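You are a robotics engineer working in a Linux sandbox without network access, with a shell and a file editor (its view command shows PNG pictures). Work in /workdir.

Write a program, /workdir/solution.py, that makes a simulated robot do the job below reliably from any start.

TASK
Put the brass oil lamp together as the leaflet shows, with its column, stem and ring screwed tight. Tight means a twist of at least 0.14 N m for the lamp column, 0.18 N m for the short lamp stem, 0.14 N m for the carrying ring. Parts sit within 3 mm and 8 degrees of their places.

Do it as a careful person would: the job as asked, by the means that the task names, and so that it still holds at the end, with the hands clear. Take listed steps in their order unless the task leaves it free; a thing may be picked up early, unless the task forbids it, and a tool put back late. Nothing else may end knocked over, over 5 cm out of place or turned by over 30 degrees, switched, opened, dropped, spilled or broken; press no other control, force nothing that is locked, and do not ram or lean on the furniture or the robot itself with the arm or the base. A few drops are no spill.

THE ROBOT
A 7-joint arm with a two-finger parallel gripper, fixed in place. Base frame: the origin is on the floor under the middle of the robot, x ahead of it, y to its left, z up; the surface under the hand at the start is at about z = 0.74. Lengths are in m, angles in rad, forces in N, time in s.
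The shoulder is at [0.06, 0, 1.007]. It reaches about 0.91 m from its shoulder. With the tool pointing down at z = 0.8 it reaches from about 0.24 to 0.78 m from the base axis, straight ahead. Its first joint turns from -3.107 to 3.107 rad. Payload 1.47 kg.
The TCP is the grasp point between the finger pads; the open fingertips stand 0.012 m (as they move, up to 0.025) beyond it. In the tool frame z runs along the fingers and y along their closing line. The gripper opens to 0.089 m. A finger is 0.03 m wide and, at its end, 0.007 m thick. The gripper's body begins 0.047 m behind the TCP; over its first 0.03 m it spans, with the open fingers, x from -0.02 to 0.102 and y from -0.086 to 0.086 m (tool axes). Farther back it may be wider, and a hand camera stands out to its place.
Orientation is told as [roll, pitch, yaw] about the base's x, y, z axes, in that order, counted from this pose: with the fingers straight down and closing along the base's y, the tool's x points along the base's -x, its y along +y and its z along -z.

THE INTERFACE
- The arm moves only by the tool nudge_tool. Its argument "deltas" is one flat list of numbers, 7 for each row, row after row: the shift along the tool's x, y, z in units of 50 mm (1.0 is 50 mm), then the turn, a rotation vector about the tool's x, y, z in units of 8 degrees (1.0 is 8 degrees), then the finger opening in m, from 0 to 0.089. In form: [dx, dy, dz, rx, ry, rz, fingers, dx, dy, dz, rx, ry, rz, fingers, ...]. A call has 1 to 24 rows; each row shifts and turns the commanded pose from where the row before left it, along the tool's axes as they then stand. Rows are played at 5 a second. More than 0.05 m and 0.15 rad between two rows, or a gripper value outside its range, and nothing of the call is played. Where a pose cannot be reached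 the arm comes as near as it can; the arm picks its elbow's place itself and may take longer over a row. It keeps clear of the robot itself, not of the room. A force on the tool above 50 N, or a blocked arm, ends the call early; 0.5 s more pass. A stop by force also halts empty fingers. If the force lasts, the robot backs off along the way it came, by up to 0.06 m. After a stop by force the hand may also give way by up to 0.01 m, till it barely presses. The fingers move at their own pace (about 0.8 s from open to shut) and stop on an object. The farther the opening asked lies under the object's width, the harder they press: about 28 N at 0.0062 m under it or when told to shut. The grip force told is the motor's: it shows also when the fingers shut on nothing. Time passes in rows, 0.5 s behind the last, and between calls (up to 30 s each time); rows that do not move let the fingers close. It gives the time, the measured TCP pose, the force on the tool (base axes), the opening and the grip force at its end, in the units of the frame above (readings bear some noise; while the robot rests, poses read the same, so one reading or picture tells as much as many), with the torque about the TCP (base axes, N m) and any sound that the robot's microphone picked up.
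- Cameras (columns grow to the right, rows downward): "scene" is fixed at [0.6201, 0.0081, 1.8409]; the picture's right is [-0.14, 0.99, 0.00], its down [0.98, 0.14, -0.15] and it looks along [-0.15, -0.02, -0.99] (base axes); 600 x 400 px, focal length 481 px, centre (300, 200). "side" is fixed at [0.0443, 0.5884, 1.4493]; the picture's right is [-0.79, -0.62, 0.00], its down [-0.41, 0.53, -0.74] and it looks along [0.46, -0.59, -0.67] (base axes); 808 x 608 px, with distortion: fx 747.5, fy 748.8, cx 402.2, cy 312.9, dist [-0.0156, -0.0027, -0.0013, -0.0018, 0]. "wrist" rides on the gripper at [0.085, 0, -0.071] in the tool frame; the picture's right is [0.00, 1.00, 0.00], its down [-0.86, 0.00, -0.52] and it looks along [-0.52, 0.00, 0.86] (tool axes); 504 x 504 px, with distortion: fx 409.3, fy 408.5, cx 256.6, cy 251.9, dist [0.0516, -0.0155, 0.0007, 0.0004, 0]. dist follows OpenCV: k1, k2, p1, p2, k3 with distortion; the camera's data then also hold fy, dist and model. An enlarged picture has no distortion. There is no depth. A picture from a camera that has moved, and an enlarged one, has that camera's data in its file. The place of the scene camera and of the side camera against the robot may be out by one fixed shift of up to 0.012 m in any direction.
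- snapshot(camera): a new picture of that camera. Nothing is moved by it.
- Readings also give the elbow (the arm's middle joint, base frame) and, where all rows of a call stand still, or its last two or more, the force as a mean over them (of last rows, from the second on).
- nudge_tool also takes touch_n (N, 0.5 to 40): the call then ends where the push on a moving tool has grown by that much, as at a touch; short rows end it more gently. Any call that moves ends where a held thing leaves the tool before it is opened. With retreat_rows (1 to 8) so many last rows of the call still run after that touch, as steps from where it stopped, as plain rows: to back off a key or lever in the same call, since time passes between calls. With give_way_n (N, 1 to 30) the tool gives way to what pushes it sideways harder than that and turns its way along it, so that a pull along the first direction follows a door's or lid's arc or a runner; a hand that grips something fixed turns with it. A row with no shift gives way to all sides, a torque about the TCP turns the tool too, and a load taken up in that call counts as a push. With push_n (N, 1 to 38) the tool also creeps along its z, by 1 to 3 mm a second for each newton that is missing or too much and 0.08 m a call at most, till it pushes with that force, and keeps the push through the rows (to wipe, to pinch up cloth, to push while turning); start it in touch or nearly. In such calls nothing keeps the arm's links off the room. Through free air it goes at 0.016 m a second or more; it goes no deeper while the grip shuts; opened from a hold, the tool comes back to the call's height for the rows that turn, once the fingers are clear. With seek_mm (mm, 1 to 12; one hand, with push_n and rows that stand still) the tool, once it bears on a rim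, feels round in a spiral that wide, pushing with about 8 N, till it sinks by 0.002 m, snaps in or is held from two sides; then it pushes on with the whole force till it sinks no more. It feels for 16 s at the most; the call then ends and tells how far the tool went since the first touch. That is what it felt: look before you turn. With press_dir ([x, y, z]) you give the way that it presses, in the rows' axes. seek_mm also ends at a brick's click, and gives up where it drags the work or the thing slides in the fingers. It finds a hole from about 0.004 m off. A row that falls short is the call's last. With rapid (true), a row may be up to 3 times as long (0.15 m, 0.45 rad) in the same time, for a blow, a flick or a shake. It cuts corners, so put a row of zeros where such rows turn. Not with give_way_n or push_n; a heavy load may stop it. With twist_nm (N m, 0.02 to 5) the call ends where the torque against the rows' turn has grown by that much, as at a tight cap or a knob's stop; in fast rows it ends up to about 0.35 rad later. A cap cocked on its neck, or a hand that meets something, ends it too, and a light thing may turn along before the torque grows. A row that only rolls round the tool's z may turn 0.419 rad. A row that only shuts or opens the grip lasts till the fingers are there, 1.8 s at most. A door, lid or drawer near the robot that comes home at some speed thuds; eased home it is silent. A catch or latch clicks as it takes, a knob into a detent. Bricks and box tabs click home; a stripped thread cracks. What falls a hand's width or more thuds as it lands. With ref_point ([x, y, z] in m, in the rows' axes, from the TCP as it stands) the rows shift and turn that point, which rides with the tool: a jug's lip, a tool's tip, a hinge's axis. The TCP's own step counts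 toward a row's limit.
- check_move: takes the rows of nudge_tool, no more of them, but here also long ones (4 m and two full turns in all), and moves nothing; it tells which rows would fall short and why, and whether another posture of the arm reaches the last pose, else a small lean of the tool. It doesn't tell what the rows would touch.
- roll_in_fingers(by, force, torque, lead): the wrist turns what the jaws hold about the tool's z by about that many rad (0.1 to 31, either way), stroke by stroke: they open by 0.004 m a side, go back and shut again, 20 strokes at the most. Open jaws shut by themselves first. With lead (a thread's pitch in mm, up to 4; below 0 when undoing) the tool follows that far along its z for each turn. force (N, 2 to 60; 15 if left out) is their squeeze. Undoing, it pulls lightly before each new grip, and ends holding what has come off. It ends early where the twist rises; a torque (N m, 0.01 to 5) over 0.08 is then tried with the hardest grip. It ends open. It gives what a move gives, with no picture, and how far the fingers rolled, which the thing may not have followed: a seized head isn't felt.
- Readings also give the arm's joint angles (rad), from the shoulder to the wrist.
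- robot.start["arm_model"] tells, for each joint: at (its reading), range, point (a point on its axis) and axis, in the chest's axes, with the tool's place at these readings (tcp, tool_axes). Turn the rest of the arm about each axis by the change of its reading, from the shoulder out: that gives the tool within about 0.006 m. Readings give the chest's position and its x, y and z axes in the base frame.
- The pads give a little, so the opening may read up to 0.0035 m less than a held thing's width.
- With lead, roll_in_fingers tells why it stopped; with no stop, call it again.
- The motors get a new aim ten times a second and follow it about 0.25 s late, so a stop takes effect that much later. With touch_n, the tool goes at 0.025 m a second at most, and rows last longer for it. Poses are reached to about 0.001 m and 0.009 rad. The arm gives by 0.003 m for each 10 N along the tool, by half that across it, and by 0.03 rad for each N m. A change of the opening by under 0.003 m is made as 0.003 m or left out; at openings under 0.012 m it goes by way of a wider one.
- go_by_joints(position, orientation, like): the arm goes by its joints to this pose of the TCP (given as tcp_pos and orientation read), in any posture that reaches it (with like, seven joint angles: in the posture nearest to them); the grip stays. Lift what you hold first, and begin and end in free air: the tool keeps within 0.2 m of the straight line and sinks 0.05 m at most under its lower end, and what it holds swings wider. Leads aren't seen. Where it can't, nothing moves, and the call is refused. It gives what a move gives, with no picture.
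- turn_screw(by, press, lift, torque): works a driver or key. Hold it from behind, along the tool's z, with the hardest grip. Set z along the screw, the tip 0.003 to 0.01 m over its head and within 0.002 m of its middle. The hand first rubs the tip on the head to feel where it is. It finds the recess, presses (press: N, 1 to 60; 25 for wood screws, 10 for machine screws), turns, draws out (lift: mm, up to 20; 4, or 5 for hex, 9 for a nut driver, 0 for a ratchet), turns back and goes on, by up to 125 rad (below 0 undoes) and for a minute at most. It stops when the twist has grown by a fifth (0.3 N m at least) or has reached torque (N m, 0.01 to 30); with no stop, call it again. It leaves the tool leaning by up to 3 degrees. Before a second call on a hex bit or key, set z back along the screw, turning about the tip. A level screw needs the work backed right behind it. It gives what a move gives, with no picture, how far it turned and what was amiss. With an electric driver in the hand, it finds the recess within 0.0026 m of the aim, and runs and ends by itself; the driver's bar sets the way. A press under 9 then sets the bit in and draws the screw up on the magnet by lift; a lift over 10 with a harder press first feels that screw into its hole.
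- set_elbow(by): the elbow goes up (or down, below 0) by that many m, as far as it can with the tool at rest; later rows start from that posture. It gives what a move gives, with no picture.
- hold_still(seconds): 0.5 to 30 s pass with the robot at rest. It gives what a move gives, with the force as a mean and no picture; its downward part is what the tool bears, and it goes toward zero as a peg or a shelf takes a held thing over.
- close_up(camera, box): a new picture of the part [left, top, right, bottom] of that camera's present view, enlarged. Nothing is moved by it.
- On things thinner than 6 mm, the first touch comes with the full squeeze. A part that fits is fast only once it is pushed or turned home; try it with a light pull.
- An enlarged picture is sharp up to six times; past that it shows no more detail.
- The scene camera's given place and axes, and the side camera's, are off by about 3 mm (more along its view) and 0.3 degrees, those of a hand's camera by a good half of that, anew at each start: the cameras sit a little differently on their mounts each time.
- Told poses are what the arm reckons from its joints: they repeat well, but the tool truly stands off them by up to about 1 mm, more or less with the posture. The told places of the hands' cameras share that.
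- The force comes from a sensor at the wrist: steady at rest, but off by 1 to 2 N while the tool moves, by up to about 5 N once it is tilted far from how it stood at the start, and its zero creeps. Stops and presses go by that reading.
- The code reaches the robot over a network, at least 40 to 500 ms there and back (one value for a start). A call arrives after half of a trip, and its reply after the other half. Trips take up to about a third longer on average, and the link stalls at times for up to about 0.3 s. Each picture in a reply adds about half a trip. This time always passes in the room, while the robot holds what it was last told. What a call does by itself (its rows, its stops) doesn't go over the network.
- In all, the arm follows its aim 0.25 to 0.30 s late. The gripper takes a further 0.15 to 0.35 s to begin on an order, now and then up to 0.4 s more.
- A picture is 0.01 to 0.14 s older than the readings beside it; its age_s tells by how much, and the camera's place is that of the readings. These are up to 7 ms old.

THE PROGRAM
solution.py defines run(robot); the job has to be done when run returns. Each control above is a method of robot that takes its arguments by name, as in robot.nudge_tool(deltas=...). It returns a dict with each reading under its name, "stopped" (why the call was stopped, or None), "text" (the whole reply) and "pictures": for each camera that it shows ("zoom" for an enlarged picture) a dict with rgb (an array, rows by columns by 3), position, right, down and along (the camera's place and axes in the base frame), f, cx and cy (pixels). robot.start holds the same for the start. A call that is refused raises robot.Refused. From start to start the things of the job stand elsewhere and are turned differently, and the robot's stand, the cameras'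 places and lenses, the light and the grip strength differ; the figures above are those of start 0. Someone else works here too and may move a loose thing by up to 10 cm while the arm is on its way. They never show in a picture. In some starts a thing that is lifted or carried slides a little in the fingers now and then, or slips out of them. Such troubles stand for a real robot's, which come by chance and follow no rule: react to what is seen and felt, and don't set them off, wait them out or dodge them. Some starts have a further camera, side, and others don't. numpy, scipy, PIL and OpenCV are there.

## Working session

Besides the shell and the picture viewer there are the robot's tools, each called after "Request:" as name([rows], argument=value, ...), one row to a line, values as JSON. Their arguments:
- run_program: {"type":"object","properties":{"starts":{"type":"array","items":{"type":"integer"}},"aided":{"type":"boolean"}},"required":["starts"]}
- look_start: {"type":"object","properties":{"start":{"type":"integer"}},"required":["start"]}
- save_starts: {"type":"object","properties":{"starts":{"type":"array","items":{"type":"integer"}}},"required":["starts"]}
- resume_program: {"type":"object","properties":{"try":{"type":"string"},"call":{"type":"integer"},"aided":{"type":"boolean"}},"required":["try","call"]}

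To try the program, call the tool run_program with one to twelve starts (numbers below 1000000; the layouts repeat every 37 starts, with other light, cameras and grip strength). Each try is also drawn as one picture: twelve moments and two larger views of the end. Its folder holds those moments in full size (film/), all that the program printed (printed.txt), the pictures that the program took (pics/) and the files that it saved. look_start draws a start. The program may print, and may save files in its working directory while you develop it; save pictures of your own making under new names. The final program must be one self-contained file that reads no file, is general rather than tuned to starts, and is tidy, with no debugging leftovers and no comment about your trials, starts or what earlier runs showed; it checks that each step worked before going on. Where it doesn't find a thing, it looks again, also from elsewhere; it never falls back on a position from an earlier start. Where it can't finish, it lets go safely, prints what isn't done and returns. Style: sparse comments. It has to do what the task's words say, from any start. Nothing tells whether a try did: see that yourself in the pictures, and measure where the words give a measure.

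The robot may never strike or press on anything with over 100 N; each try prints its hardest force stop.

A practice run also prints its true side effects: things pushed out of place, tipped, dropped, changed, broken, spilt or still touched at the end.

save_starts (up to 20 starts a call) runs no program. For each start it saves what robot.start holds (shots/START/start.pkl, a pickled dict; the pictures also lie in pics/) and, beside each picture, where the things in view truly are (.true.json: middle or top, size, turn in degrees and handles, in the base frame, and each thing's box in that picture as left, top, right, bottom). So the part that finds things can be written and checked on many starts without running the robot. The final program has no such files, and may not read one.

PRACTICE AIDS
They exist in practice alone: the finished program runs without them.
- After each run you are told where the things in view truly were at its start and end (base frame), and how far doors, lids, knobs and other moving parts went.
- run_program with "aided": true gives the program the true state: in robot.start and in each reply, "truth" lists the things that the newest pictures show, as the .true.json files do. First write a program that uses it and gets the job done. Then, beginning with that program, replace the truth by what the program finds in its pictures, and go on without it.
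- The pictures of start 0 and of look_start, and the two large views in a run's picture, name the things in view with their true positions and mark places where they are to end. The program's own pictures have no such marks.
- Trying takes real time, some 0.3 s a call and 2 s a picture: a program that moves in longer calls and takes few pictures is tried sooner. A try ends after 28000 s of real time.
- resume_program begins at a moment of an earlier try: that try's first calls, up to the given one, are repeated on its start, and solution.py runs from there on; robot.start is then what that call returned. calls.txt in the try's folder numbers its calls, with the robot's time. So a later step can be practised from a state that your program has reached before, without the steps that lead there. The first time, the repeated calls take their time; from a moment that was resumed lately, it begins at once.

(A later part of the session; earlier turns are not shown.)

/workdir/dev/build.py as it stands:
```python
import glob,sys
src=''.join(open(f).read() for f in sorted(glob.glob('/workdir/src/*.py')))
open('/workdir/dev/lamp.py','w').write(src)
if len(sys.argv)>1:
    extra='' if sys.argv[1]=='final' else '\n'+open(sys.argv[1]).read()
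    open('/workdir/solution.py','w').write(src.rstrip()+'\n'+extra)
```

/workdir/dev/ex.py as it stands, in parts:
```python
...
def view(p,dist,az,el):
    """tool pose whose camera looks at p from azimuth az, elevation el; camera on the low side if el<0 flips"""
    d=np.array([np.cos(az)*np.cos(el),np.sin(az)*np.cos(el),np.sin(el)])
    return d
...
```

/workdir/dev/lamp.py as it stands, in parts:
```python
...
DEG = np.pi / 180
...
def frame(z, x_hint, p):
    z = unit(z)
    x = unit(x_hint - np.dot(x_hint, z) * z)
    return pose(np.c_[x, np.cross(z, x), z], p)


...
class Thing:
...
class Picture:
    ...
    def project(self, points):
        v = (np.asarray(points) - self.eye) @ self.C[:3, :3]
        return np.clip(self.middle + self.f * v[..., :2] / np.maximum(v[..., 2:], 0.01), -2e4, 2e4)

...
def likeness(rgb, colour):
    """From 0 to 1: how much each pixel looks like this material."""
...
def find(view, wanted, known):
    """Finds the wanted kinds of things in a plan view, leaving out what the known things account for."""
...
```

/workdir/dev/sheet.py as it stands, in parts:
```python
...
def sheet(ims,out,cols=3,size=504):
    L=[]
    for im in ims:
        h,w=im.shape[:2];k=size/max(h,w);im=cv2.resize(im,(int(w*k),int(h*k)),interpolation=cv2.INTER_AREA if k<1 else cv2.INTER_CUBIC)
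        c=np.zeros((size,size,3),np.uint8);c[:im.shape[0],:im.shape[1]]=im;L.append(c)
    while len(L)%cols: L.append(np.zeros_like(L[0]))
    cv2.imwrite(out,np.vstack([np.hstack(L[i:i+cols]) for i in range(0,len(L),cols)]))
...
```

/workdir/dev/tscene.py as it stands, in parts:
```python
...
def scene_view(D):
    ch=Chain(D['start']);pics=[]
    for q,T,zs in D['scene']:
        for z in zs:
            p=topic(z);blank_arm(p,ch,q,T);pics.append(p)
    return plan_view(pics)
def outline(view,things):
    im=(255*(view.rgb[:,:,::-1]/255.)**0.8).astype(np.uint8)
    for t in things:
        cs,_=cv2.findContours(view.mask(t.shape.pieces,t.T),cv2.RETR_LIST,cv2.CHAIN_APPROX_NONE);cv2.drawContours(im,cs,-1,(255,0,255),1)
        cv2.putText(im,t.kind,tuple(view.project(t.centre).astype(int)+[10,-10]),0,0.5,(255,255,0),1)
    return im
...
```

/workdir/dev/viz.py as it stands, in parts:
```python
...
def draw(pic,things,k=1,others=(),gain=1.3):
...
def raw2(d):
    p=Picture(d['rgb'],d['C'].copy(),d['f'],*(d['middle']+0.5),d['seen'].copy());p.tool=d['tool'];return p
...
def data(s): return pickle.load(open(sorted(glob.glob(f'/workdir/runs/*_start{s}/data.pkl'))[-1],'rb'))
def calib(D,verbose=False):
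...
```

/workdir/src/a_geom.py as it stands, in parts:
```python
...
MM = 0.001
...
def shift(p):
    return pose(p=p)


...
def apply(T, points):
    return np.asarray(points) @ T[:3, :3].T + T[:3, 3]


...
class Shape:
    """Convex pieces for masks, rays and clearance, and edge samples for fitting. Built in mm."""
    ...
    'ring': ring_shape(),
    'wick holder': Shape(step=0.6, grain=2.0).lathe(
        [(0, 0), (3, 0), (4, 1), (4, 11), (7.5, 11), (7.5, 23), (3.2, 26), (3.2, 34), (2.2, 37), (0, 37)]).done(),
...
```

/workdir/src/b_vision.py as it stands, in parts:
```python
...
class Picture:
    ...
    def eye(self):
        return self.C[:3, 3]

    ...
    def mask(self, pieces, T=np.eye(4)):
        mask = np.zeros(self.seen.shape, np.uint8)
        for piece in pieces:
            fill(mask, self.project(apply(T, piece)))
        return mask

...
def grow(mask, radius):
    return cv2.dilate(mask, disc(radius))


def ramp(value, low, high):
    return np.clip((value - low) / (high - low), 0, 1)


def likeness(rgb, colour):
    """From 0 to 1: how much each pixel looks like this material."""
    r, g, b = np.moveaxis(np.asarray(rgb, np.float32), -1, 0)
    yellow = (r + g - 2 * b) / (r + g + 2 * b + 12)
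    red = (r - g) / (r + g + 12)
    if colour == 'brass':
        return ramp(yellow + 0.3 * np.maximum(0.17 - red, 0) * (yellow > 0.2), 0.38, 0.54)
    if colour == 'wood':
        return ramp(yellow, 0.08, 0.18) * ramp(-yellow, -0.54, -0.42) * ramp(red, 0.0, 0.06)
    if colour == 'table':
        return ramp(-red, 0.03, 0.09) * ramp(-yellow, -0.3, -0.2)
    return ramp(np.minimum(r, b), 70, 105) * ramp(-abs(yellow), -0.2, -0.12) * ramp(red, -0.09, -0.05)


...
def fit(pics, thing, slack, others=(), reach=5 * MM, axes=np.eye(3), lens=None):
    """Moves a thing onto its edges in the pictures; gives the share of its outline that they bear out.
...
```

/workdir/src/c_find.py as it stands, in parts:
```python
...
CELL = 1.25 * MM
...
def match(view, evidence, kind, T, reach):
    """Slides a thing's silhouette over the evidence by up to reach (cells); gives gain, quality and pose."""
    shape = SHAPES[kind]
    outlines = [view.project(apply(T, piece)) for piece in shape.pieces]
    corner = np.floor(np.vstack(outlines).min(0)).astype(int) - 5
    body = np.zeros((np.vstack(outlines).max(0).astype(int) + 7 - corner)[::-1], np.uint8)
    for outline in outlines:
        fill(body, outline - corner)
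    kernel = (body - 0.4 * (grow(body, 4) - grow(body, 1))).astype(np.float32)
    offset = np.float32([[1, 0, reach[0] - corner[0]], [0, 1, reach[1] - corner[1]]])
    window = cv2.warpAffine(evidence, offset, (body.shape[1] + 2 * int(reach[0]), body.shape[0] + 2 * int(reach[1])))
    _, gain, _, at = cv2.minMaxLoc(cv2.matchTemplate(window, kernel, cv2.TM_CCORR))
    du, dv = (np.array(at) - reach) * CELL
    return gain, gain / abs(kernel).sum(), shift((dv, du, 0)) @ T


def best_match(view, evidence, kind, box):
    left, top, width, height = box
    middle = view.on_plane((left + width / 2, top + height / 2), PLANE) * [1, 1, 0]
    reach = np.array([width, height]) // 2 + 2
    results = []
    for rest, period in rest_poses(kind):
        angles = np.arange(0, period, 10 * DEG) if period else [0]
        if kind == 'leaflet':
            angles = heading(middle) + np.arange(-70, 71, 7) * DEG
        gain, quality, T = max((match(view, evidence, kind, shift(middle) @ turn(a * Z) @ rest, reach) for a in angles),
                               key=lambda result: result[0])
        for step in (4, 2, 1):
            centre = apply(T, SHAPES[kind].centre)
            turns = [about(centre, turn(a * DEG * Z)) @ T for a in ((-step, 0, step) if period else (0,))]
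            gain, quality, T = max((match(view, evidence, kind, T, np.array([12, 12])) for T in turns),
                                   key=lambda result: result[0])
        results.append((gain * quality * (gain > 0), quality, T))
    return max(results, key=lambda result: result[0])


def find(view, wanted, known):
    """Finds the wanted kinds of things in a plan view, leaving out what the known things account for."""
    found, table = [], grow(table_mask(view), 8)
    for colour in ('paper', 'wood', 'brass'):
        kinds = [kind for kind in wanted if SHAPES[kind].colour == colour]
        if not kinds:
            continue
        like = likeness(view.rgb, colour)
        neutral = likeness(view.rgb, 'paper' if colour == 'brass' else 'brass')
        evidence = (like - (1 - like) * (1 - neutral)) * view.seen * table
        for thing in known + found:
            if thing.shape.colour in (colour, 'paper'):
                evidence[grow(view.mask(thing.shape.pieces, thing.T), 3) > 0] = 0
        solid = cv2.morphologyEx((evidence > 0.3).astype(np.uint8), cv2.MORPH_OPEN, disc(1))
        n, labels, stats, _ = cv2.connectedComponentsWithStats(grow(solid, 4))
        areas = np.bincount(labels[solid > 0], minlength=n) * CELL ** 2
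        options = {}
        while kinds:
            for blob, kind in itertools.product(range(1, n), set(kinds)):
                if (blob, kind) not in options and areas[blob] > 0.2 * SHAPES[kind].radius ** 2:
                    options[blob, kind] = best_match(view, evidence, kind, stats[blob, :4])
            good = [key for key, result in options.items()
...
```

View /workdir/view/a.png

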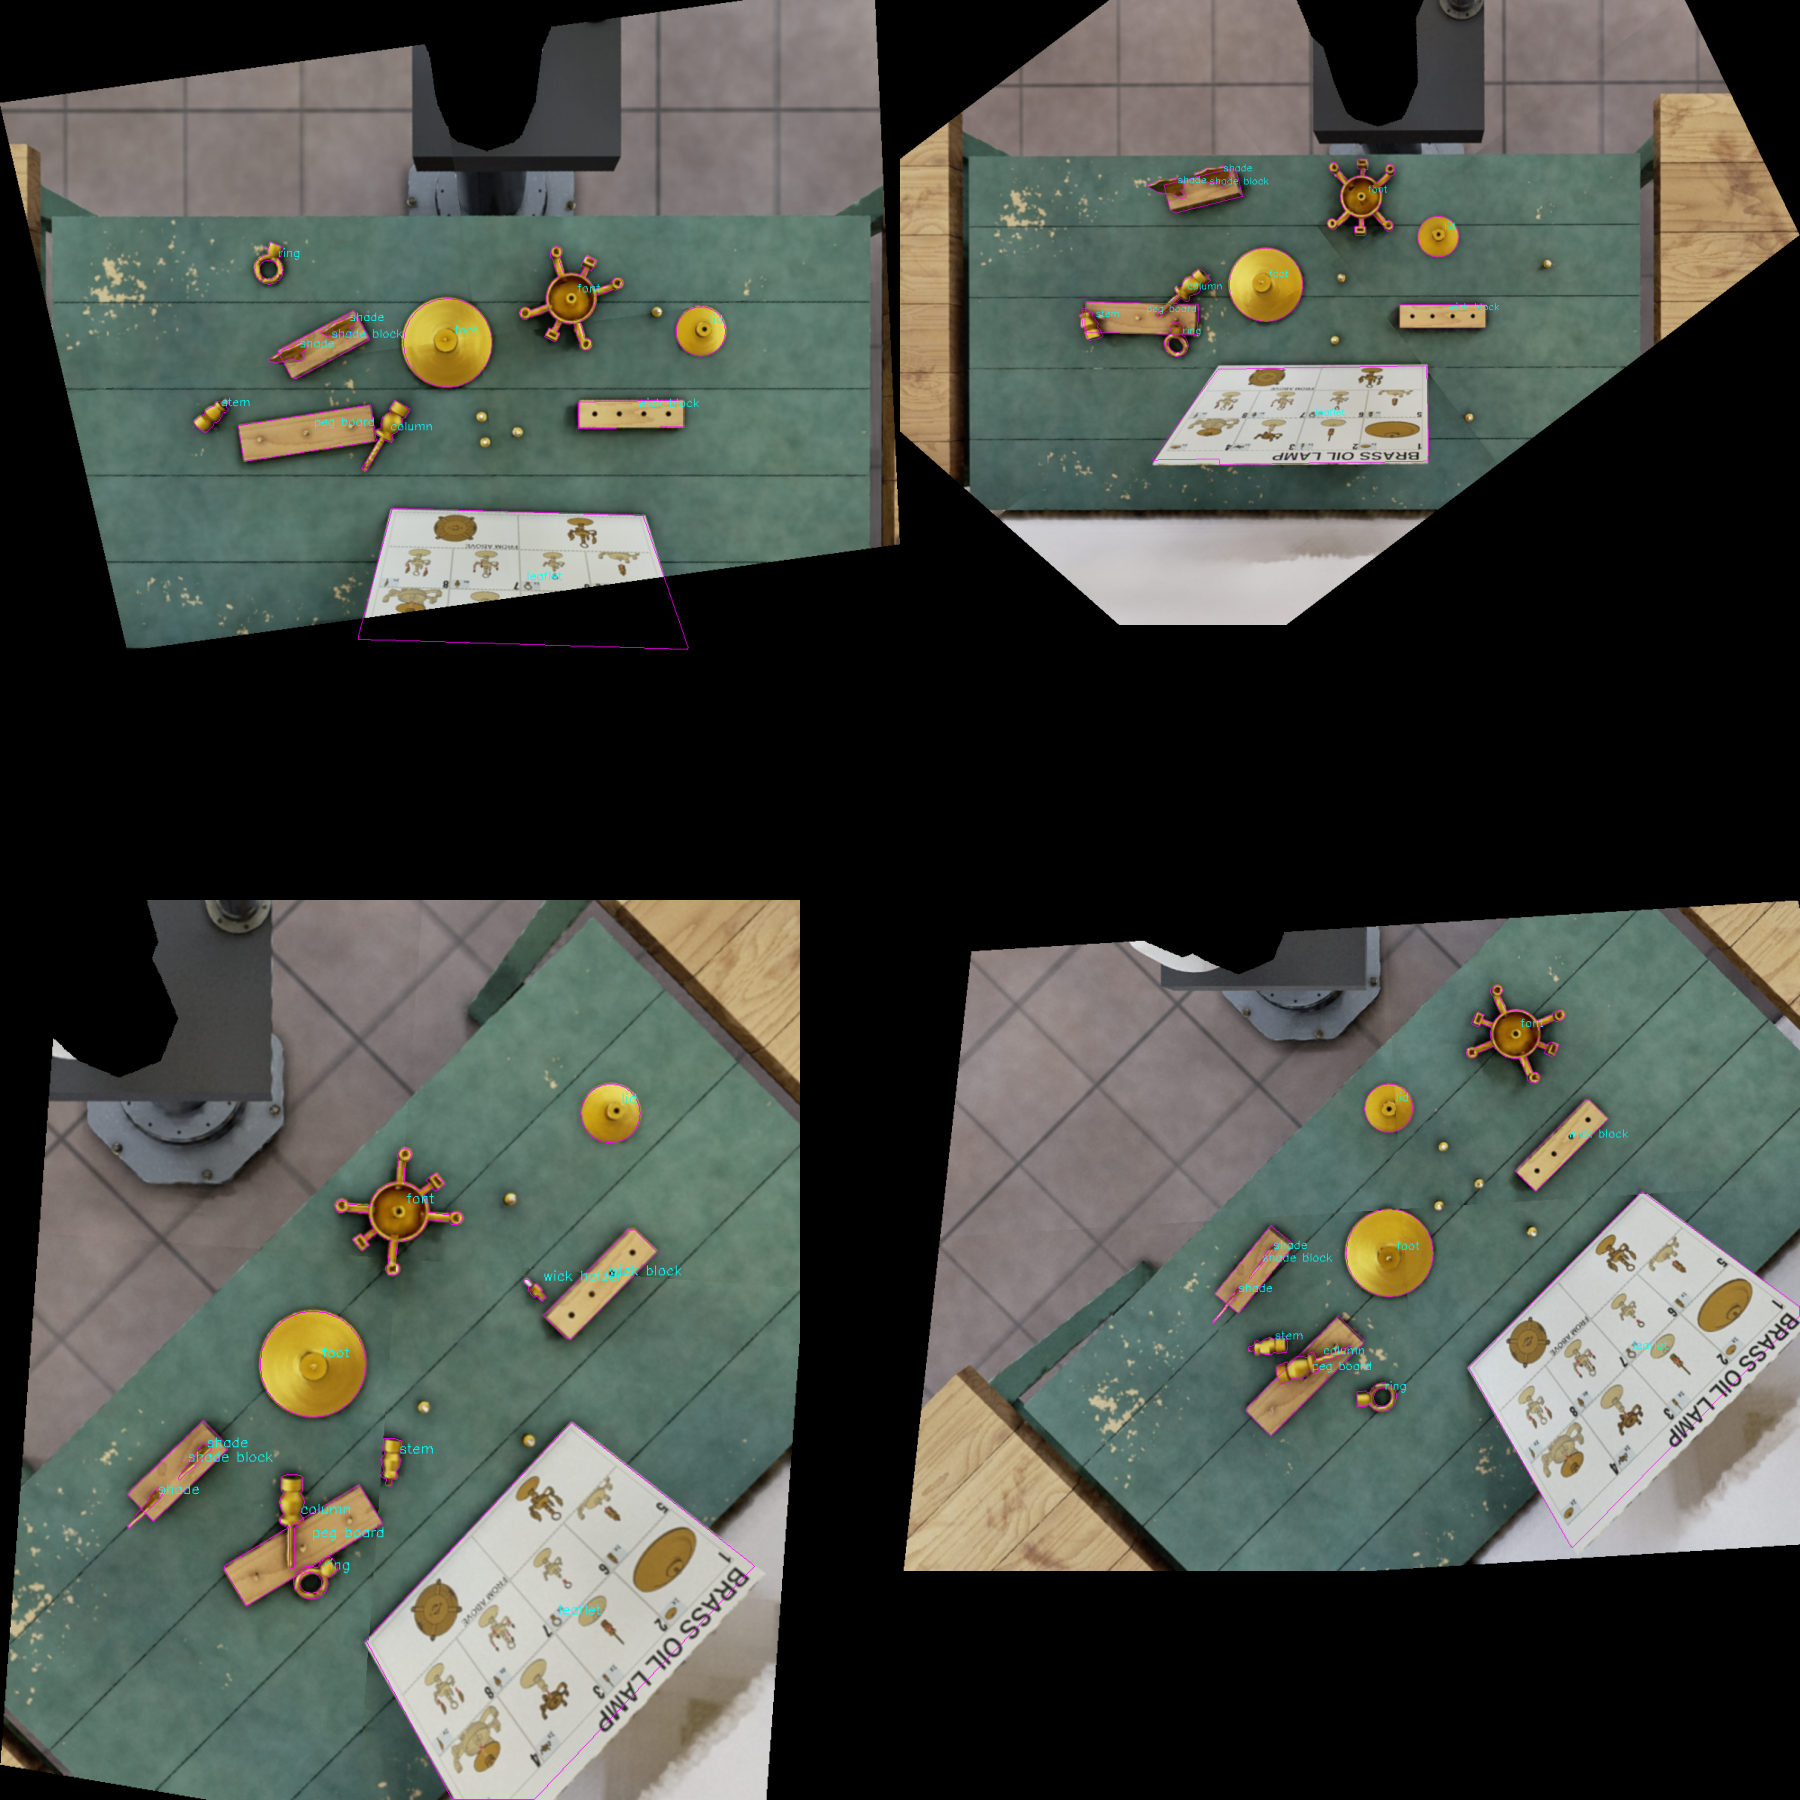

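```bash
cd /workdir/dev; python3 - <<'E'
from tscene import *
rows=[]
for s in (0,1,3,4,9,13,14):
    D=data(s);v=scene_view(D);r=[]
    for x in D['truth']:
        if x['name']=='wick holder':
            u=v.project(x['centre']).astype(int);c=v.rgb[u[1]-22:u[1]+22,u[0]-22:u[0]+22]
            r+=[c[:,:,::-1],(np.dstack([likeness(c,'paper'),likeness(c,'wood'),likeness(c,'brass')])*255).astype(np.uint8)]
    rows.append(np.hstack(r))
cv2.imwrite('../view/a.png',cv2.resize(np.vstack(rows),None,fx=4,fy=4,interpolation=cv2.INTER_NEAREST))
E
```

```text
(no output)
```

View /workdir/view/a.png

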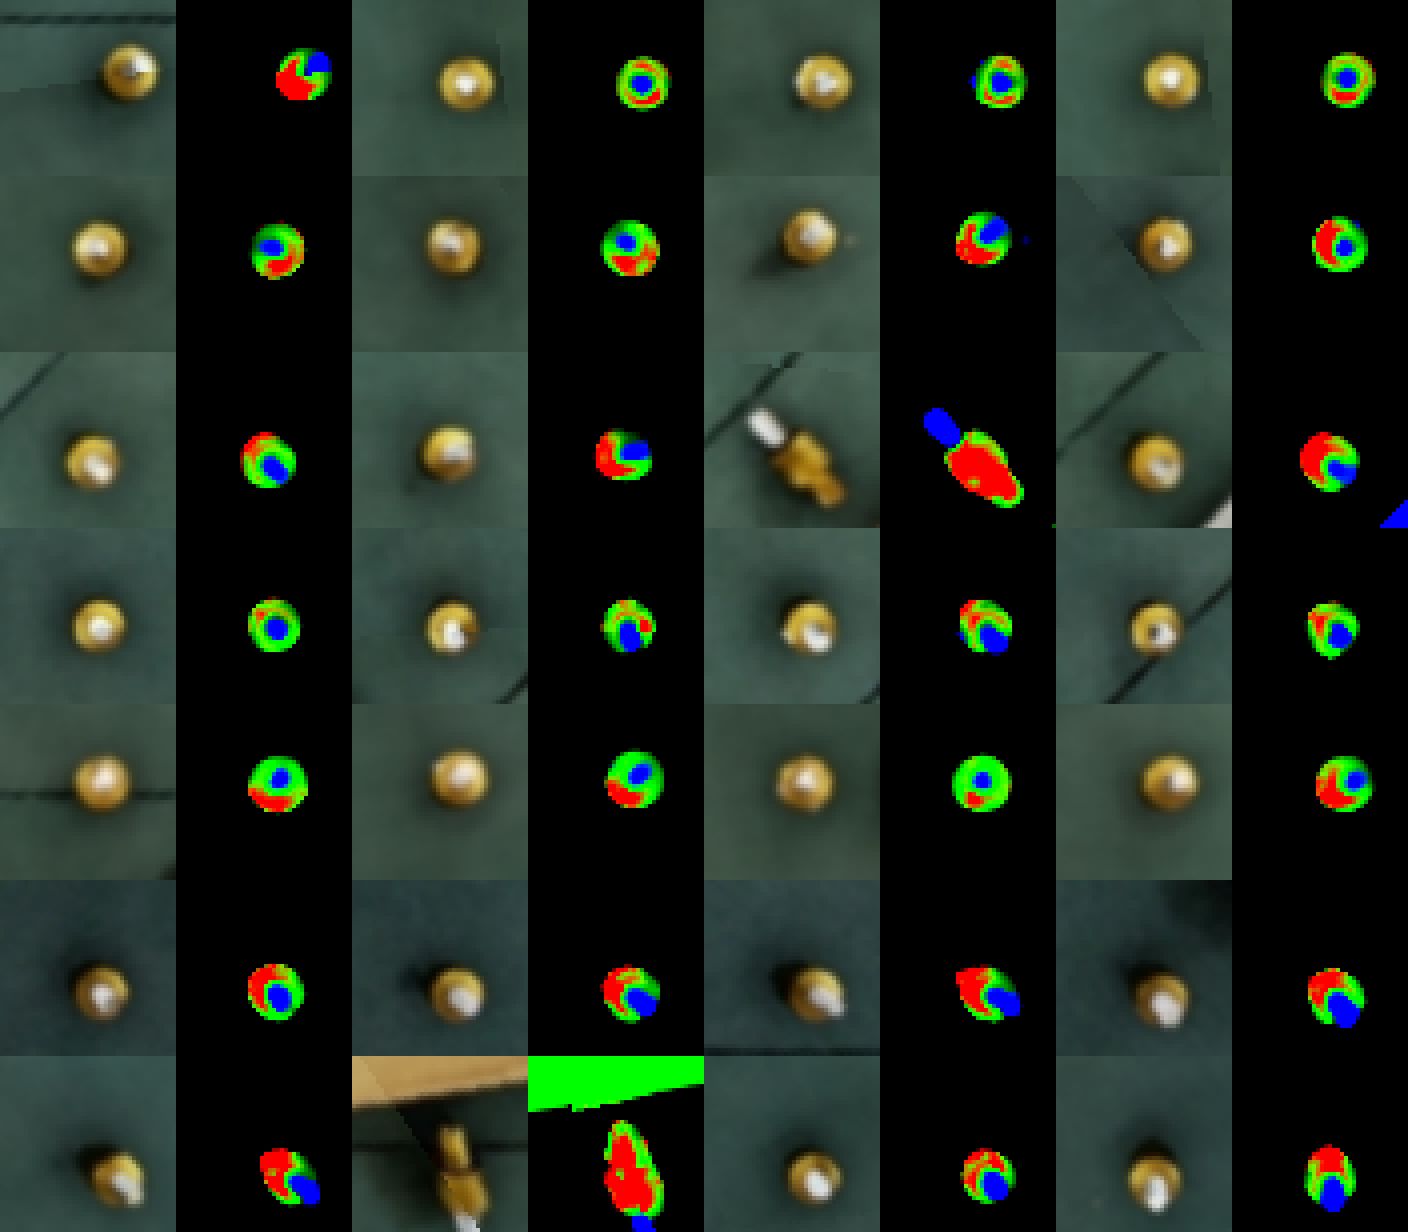

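```bash
cd /workdir; python3 - <<'E'
s=open('src/c_find.py').read()
s=s.replace('''    du, dv = (np.array(at) - reach) * CELL
    return gain, gain / abs(kernel).sum(), shift((dv, du, 0)) @ T
''','''    du, dv = (np.array(at) - reach) * CELL
    T = shift((dv, du, 0)) @ T
    if kind == 'wick holder':
        wick = cv2.getRectSubPix(view.rgb, (4, 4), view.project(apply(T, 33 * MM * Z)).tolist())
        gain *= 0.3 + 0.7 * min(1.0, 2 * likeness(wick, 'paper').mean())
    return gain, gain / abs(kernel).sum(), T
''')
s=s.replace('''    for colour in ('paper', 'wood', 'brass'):
''','''    for colour in ('paper', 'wood', 'brass', 'small brass'):
''')
s=s.replace('''            if thing.shape.colour in (colour, 'paper'):
                evidence[grow(view.mask(thing.shape.pieces, thing.T), 3) > 0] = 0
''','''            covered = grow(view.mask(thing.shape.pieces, thing.T), 3) > 0
            if thing.shape.colour != 'wood' or colour == 'wood':
                evidence[covered] = 0
            elif colour == 'small brass':
                evidence[covered] = likeness(view.rgb[covered], 'brass') * 2 - 1
''')
s=s.replace("neutral = likeness(view.rgb, 'paper' if colour == 'brass' else 'brass')","neutral = likeness(view.rgb, 'paper' if 'brass' in colour else 'brass')")
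open('src/c_find.py','w').write(s)
s=open('src/b_vision.py').read()
s=s.replace('''    if colour == 'wood':''','''    if colour == 'small brass':
        return np.maximum(ramp(yellow, 0.2, 0.36), likeness(rgb, 'paper') * ramp(b, 110, 150))
    if colour == 'wood':''')
open('src/b_vision.py','w').write(s)
s=open('src/a_geom.py').read()
s=s.replace("'wick holder': Shape(step=0.6, grain=2.0)","'wick holder': Shape('small brass', 0.6, 2.0)")
open('src/a_geom.py','w').write(s)
E
python3 dev/build.py; python3 dev/tscene.py 0 1 3 4; python3 dev/tscene.py 9 13 14
```

```text
0 16 0.6 3.0
   foot:[-3  9] font:[-5  8] wick holder:[-6 11] wick holder:[-3  8] wick holder:[-3  9] wick holder:[-4  7] lid:[-4 12] shade:[-4  5] shade:[-3  4] column:[-3  6] stem:[-1  4] ring:[-4  5] wick block:[-2 10] leaflet:[-2  8] shade block:[-3  4] peg board:[-2  5]
1 16 1.0 3.6
   foot:[-6  4] font:[-7  2] wick holder:[-6  2] wick holder:[-7  3] wick holder:[-9  4] wick holder:[-8  5] lid:[-7  3] shade:[-6  4] shade:[-5  4] column:[-4  6] stem:[-6  1] ring:[-9  3] shade block:[-5  3] peg board:[-6  5]
3 16 0.5 2.5
   foot:[ 6 -1] font:[ 4 -1] wick holder:[ 5 -1] wick holder:[3 1] wick holder:[5 0] wick holder:[6 1] lid:[3 0] shade:[ 7 -3] shade:[ 7 -2] column:[ 8 -1] stem:[ 7 -2] ring:[ 8 -3] shade block:[ 7 -3] wick block:[6 2] peg board:[ 7 -1]
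4 16 0.7 3.2
   foot:[3 2] font:[1 2] wick holder:[1 2] wick holder:[2 2] wick holder:[3 4] wick holder:[ 39 -65] lid:[1 1] shade:[3 0] shade:[4 1] column:[ 8 -1] stem:[2 1] ring:[3 2]
9 16 0.9 2.8
   foot:[-3  2] font:[-5  4] wick holder:[-3  3] wick holder:[  47 -150] wick holder:[-3  5] wick holder:[-3  5] lid:[-4  4] shade:[-5  0] shade:[-5  1] column:[-1  0] stem:[0 1] ring:[-3  1] wick block:[-4  5]
13 16 0.9 2.4
   foot:[ 8 -1] font:[5 1] wick holder:[7 3] wick holder:[7 3] wick holder:[8 6] wick holder:[8 3] lid:[4 3] shade:[7 0] shade:[ 7 -1] column:[4 1] stem:[ 5 -1] ring:[ 8 -1] wick block:[8 3] shade block:[ 7 -1]
14 16 0.8 2.7
   foot:[7 3] font:[9 3] wick holder:[9 6] wick holder:[11  4] wick holder:[8 5] wick holder:[9 2] lid:[9 5] shade:[9 1] shade:[9 2] column:[9 1] stem:[11  1] ring:[10  2] wick block:[11  4] shade block:[9 2]
```

```bash
cd /workdir/dev; python3 - <<'E'
from tscene import *
bm=L.best_match
def spy(view,ev,kind,box):
    r=bm(view,ev,kind,box)
    if kind=='wick holder' and r[1]>0.3: print('   ',box,round(r[0]),round(r[1],2),r[2][:3,3],round(r[2][2,2],1))
    return r
L.best_match=spy
ims=[]
for s in (4,9):
    D=data(s);v=scene_view(D);F=[Thing(*x) for x in pickle.load(open(f'found{s}.pkl','rb')) if x[0]!='wick holder']
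    W=find(v,['wick holder']*4,F);print([x['centre'] for x in D['truth'] if x['name']=='wick holder'])
    ims.append(outline(v,W))
sheet(ims,'../view/a.png',2,900)
E
```

```text
    [1175  161   37   45] 113 0.51 [0.2291 0.9162 0.7475] 0.0
    [721 321  22  22] 142 0.8 [0.4342 0.3484 0.74  ] 1.0
    [770 371  20  22] 91 0.62 [0.4967 0.4084 0.74  ] 1.0
    [715 401  22  20] 111 0.69 [0.533  0.3409 0.74  ] 1.0
    [840 435  22  22] 117 0.68 [0.5767 0.4972 0.74  ] 1.0
    [250 651  46  42] 74 0.4 [ 0.8635 -0.2495  0.7475] 0.0
    [134 674 214 212] 74 0.4 [ 0.8635 -0.2495  0.7475] 0.0
    [269 685  42  38] 64 0.39 [ 0.9026 -0.1943  0.7475] 0.0
[[0.433, 0.346, 0.758], [0.531, 0.339, 0.758], [0.574, 0.493, 0.758], [0.494, 0.406, 0.758]]
    [1011  462   22   22] 103 0.66 [0.4931 0.4234 0.74  ] 1.0
    [887 504  23  21] 122 0.74 [0.5438 0.269  0.74  ] 1.0
    [872 550  23  22] 122 0.76 [0.6019 0.2515 0.74  ] 1.0
    [1075  587   22   22] 135 0.77 [0.6481 0.5034 0.74  ] 1.0
    [978 796  37  17] 104 0.52 [0.905  0.41   0.7475] 0.0
    [597 799  48  21] 206 0.72 [ 0.9154 -0.1011  0.7475] 0.0
    [597 799  48  21] 42 0.43 [ 0.91   -0.0579  0.74  ] 1.0
[[0.547, 0.266, 0.758], [0.497, 0.419, 0.758], [0.605, 0.247, 0.758], [0.651, 0.498, 0.758]]
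```

```bash
cd /workdir; python3 - <<'E'
s=open('src/c_find.py').read()
s=s.replace('''        wick = cv2.getRectSubPix(view.rgb, (4, 4), view.project(apply(T, 33 * MM * Z)).tolist())
        gain *= 0.3 + 0.7 * min(1.0, 2 * likeness(wick, 'paper').mean())
    return gain, gain / abs(kernel).sum(), T
''','''        wick, brass = (cv2.getRectSubPix(view.rgb, (n, n), view.project(apply(T, z * MM * Z)).tolist())
                       for n, z in ((4, 33), (10, 19)))
        white, yellow = likeness(wick, 'paper').mean(), ramp(yellowness(brass), 0.2, 0.36).mean()
        gain *= (0.3 + 0.7 * ramp(white, 0, 0.5)) * ramp(yellow, 0.1, 0.4)
    return gain, gain / abs(kernel).sum(), T
''')
s=s.replace("results.append((gain * quality * (gain > 0), quality, T))","results.append((quality if kind == 'wick holder' else gain * quality * (gain > 0), quality, T))")
open('src/c_find.py','w').write(s)
s=open('src/b_vision.py').read()
s=s.replace('''def likeness(rgb''','''def yellowness(rgb):
    r, g, b = np.moveaxis(np.asarray(rgb, np.float32), -1, 0)
    return (r + g - 2 * b) / (r + g + 2 * b + 12)


def likeness(rgb''').replace('''    yellow = (r + g - 2 * b) / (r + g + 2 * b + 12)
    red = (r - g) / (r + g + 12)
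''','''    yellow, red = yellowness(rgb), (r - g) / (r + g + 12)
''')
open('src/b_vision.py','w').write(s)
E
python3 dev/build.py; python3 dev/tscene.py 0 1 3 4 9 13 14 | grep -o "^[0-9].*\|wick holder:[^a-z]*" | tr '\n' ' '
cat > dev/tfit.py <<'E'
from tscene import *
def slack_for(t):
    if t.upright: return [0.01,0.01,0.0005,0.003,0.003,0.2 if t.kind in('font','shade') else 1e-4],np.eye(3)
    a=t.T[:3,2];ax=frame(Z,a,np.zeros(3))[:3,:3]
    return [0.01,0.01,0.005,0.2 if t.kind=='ring' else 1e-4,0.2,0.2],ax
def fitted(s,verbose=False):
    D=data(s);d,foot,cal=calib(D,verbose)
    F=[Thing(*x) for x in pickle.load(open(f'/workdir/dev/found{s}.pkl','rb'))]
    f=[t for t in F if t.kind=='foot'][0];off=(foot.T[:3,3]-f.T[:3,3])*[1,1,0]
    for t in F: t.T=shift(off)@t.T
    out=[]
    for k,x,ps in D['looks']:
        pics=[raw2(p) for p in ps]
        for p in pics: p.C=p.C@d
        t=min((t for t in F if t.kind==k),key=lambda t:np.linalg.norm(t.centre-x['centre']))
        sl,ax=slack_for(t);t0=time.time()
        fit(pics[1:2],t,sl,F,reach=0.007,axes=ax)
        sc=fit(pics[1:],t,sl,F,reach=0.007,axes=ax)
        if verbose: print('  ',k.ljust(12),round(sc,2),np.round((t.centre-x['centre'])*1000,1),round(np.arccos(min(1,t.T[2,2]))/DEG,1),x['tilt'],round(time.time()-t0,2))
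        out.append((t,x,pics))
    return out,F,cal,foot
if __name__=='__main__':
    ims=[]
    for s in map(int,sys.argv[2:]):
        out,F,cal,foot=fitted(s,True)
        for t,x,pics in out:
            if t.kind in sys.argv[1].split(','): ims+=[draw(p,[t],others=F) for p in pics[1:]]
    sheet(ims,'/workdir/view/a.png',4,480)
E
echo; python3 dev/tfit.py font,column,stem,ring,lid,shade 0
```

```text
0 16 0.6 3.0 wick holder:[-6 11]  wick holder:[-3  8]  wick holder:[-3  9]  wick holder:[-4  7]  1 16 0.9 3.7 wick holder:[-6  2]  wick holder:[-7  3]  wick holder:[-9  4]  wick holder:[-8  5]  3 16 0.5 2.4 wick holder:[ 5 -1]  wick holder:[3 1]  wick holder:[5 0]  wick holder:[6 1]  4 16 0.7 3.1 wick holder:[1 2]  wick holder:[2 2]  wick holder:[3 4]  wick holder:[3 2]  9 16 0.9 2.9 wick holder:[-3  3]  wick holder:[-4  4]  wick holder:[-3  5]  wick holder:[-3  5]  13 16 0.8 2.4 wick holder:[7 3]  wick holder:[7 3]  wick holder:[8 6]  wick holder:[8 3]  14 16 0.8 2.8 wick holder:[9 6]  wick holder:[11  4]  wick holder:[8 5]  wick holder:[9 2]  
cal 0.9373701214790344 [ 0.4703 -0.0737  0.7403] [0.471, -0.073, 0.762] [ 0.2763 -0.8013  3.9286] [0.1583 0.0102 0.0064]
   ring         0.76 [ 0.5  1.4 -1.5] 99.6 99 0.09
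   stem         0.76 [ 1.  -1.6 -2.8] 86.5 88 0.08
   shade        0.73 [-2.9 -1.5  0.9] 0.2 0 0.1
   shade        0.73 [-3.  -0.4  1.9] 0.2 0 0.09
   column       0.73 [-2.  -2.3 -0.3] 92.7 93 0.09
   foot         0.7 [-1.9 -2.4  0.9] 0.1 0 0.11
   wick holder  0.68 [-2.3 -0.4  1.5] 0.1 0 0.08
   wick holder  0.68 [-0.8 -0.9  0.4] 0.0 0 0.11
   wick holder  0.67 [-1.1 -0.8  0.3] 0.0 0 0.11
   font         0.62 [-0.5 -3.1 -1.1] 0.1 0 0.15
   wick holder  0.66 [-2.3 -1.5  1.4] 0.1 0 0.1
   lid          0.74 [ 0.2 -2.3 -0.7] 0.1 0 0.12
```

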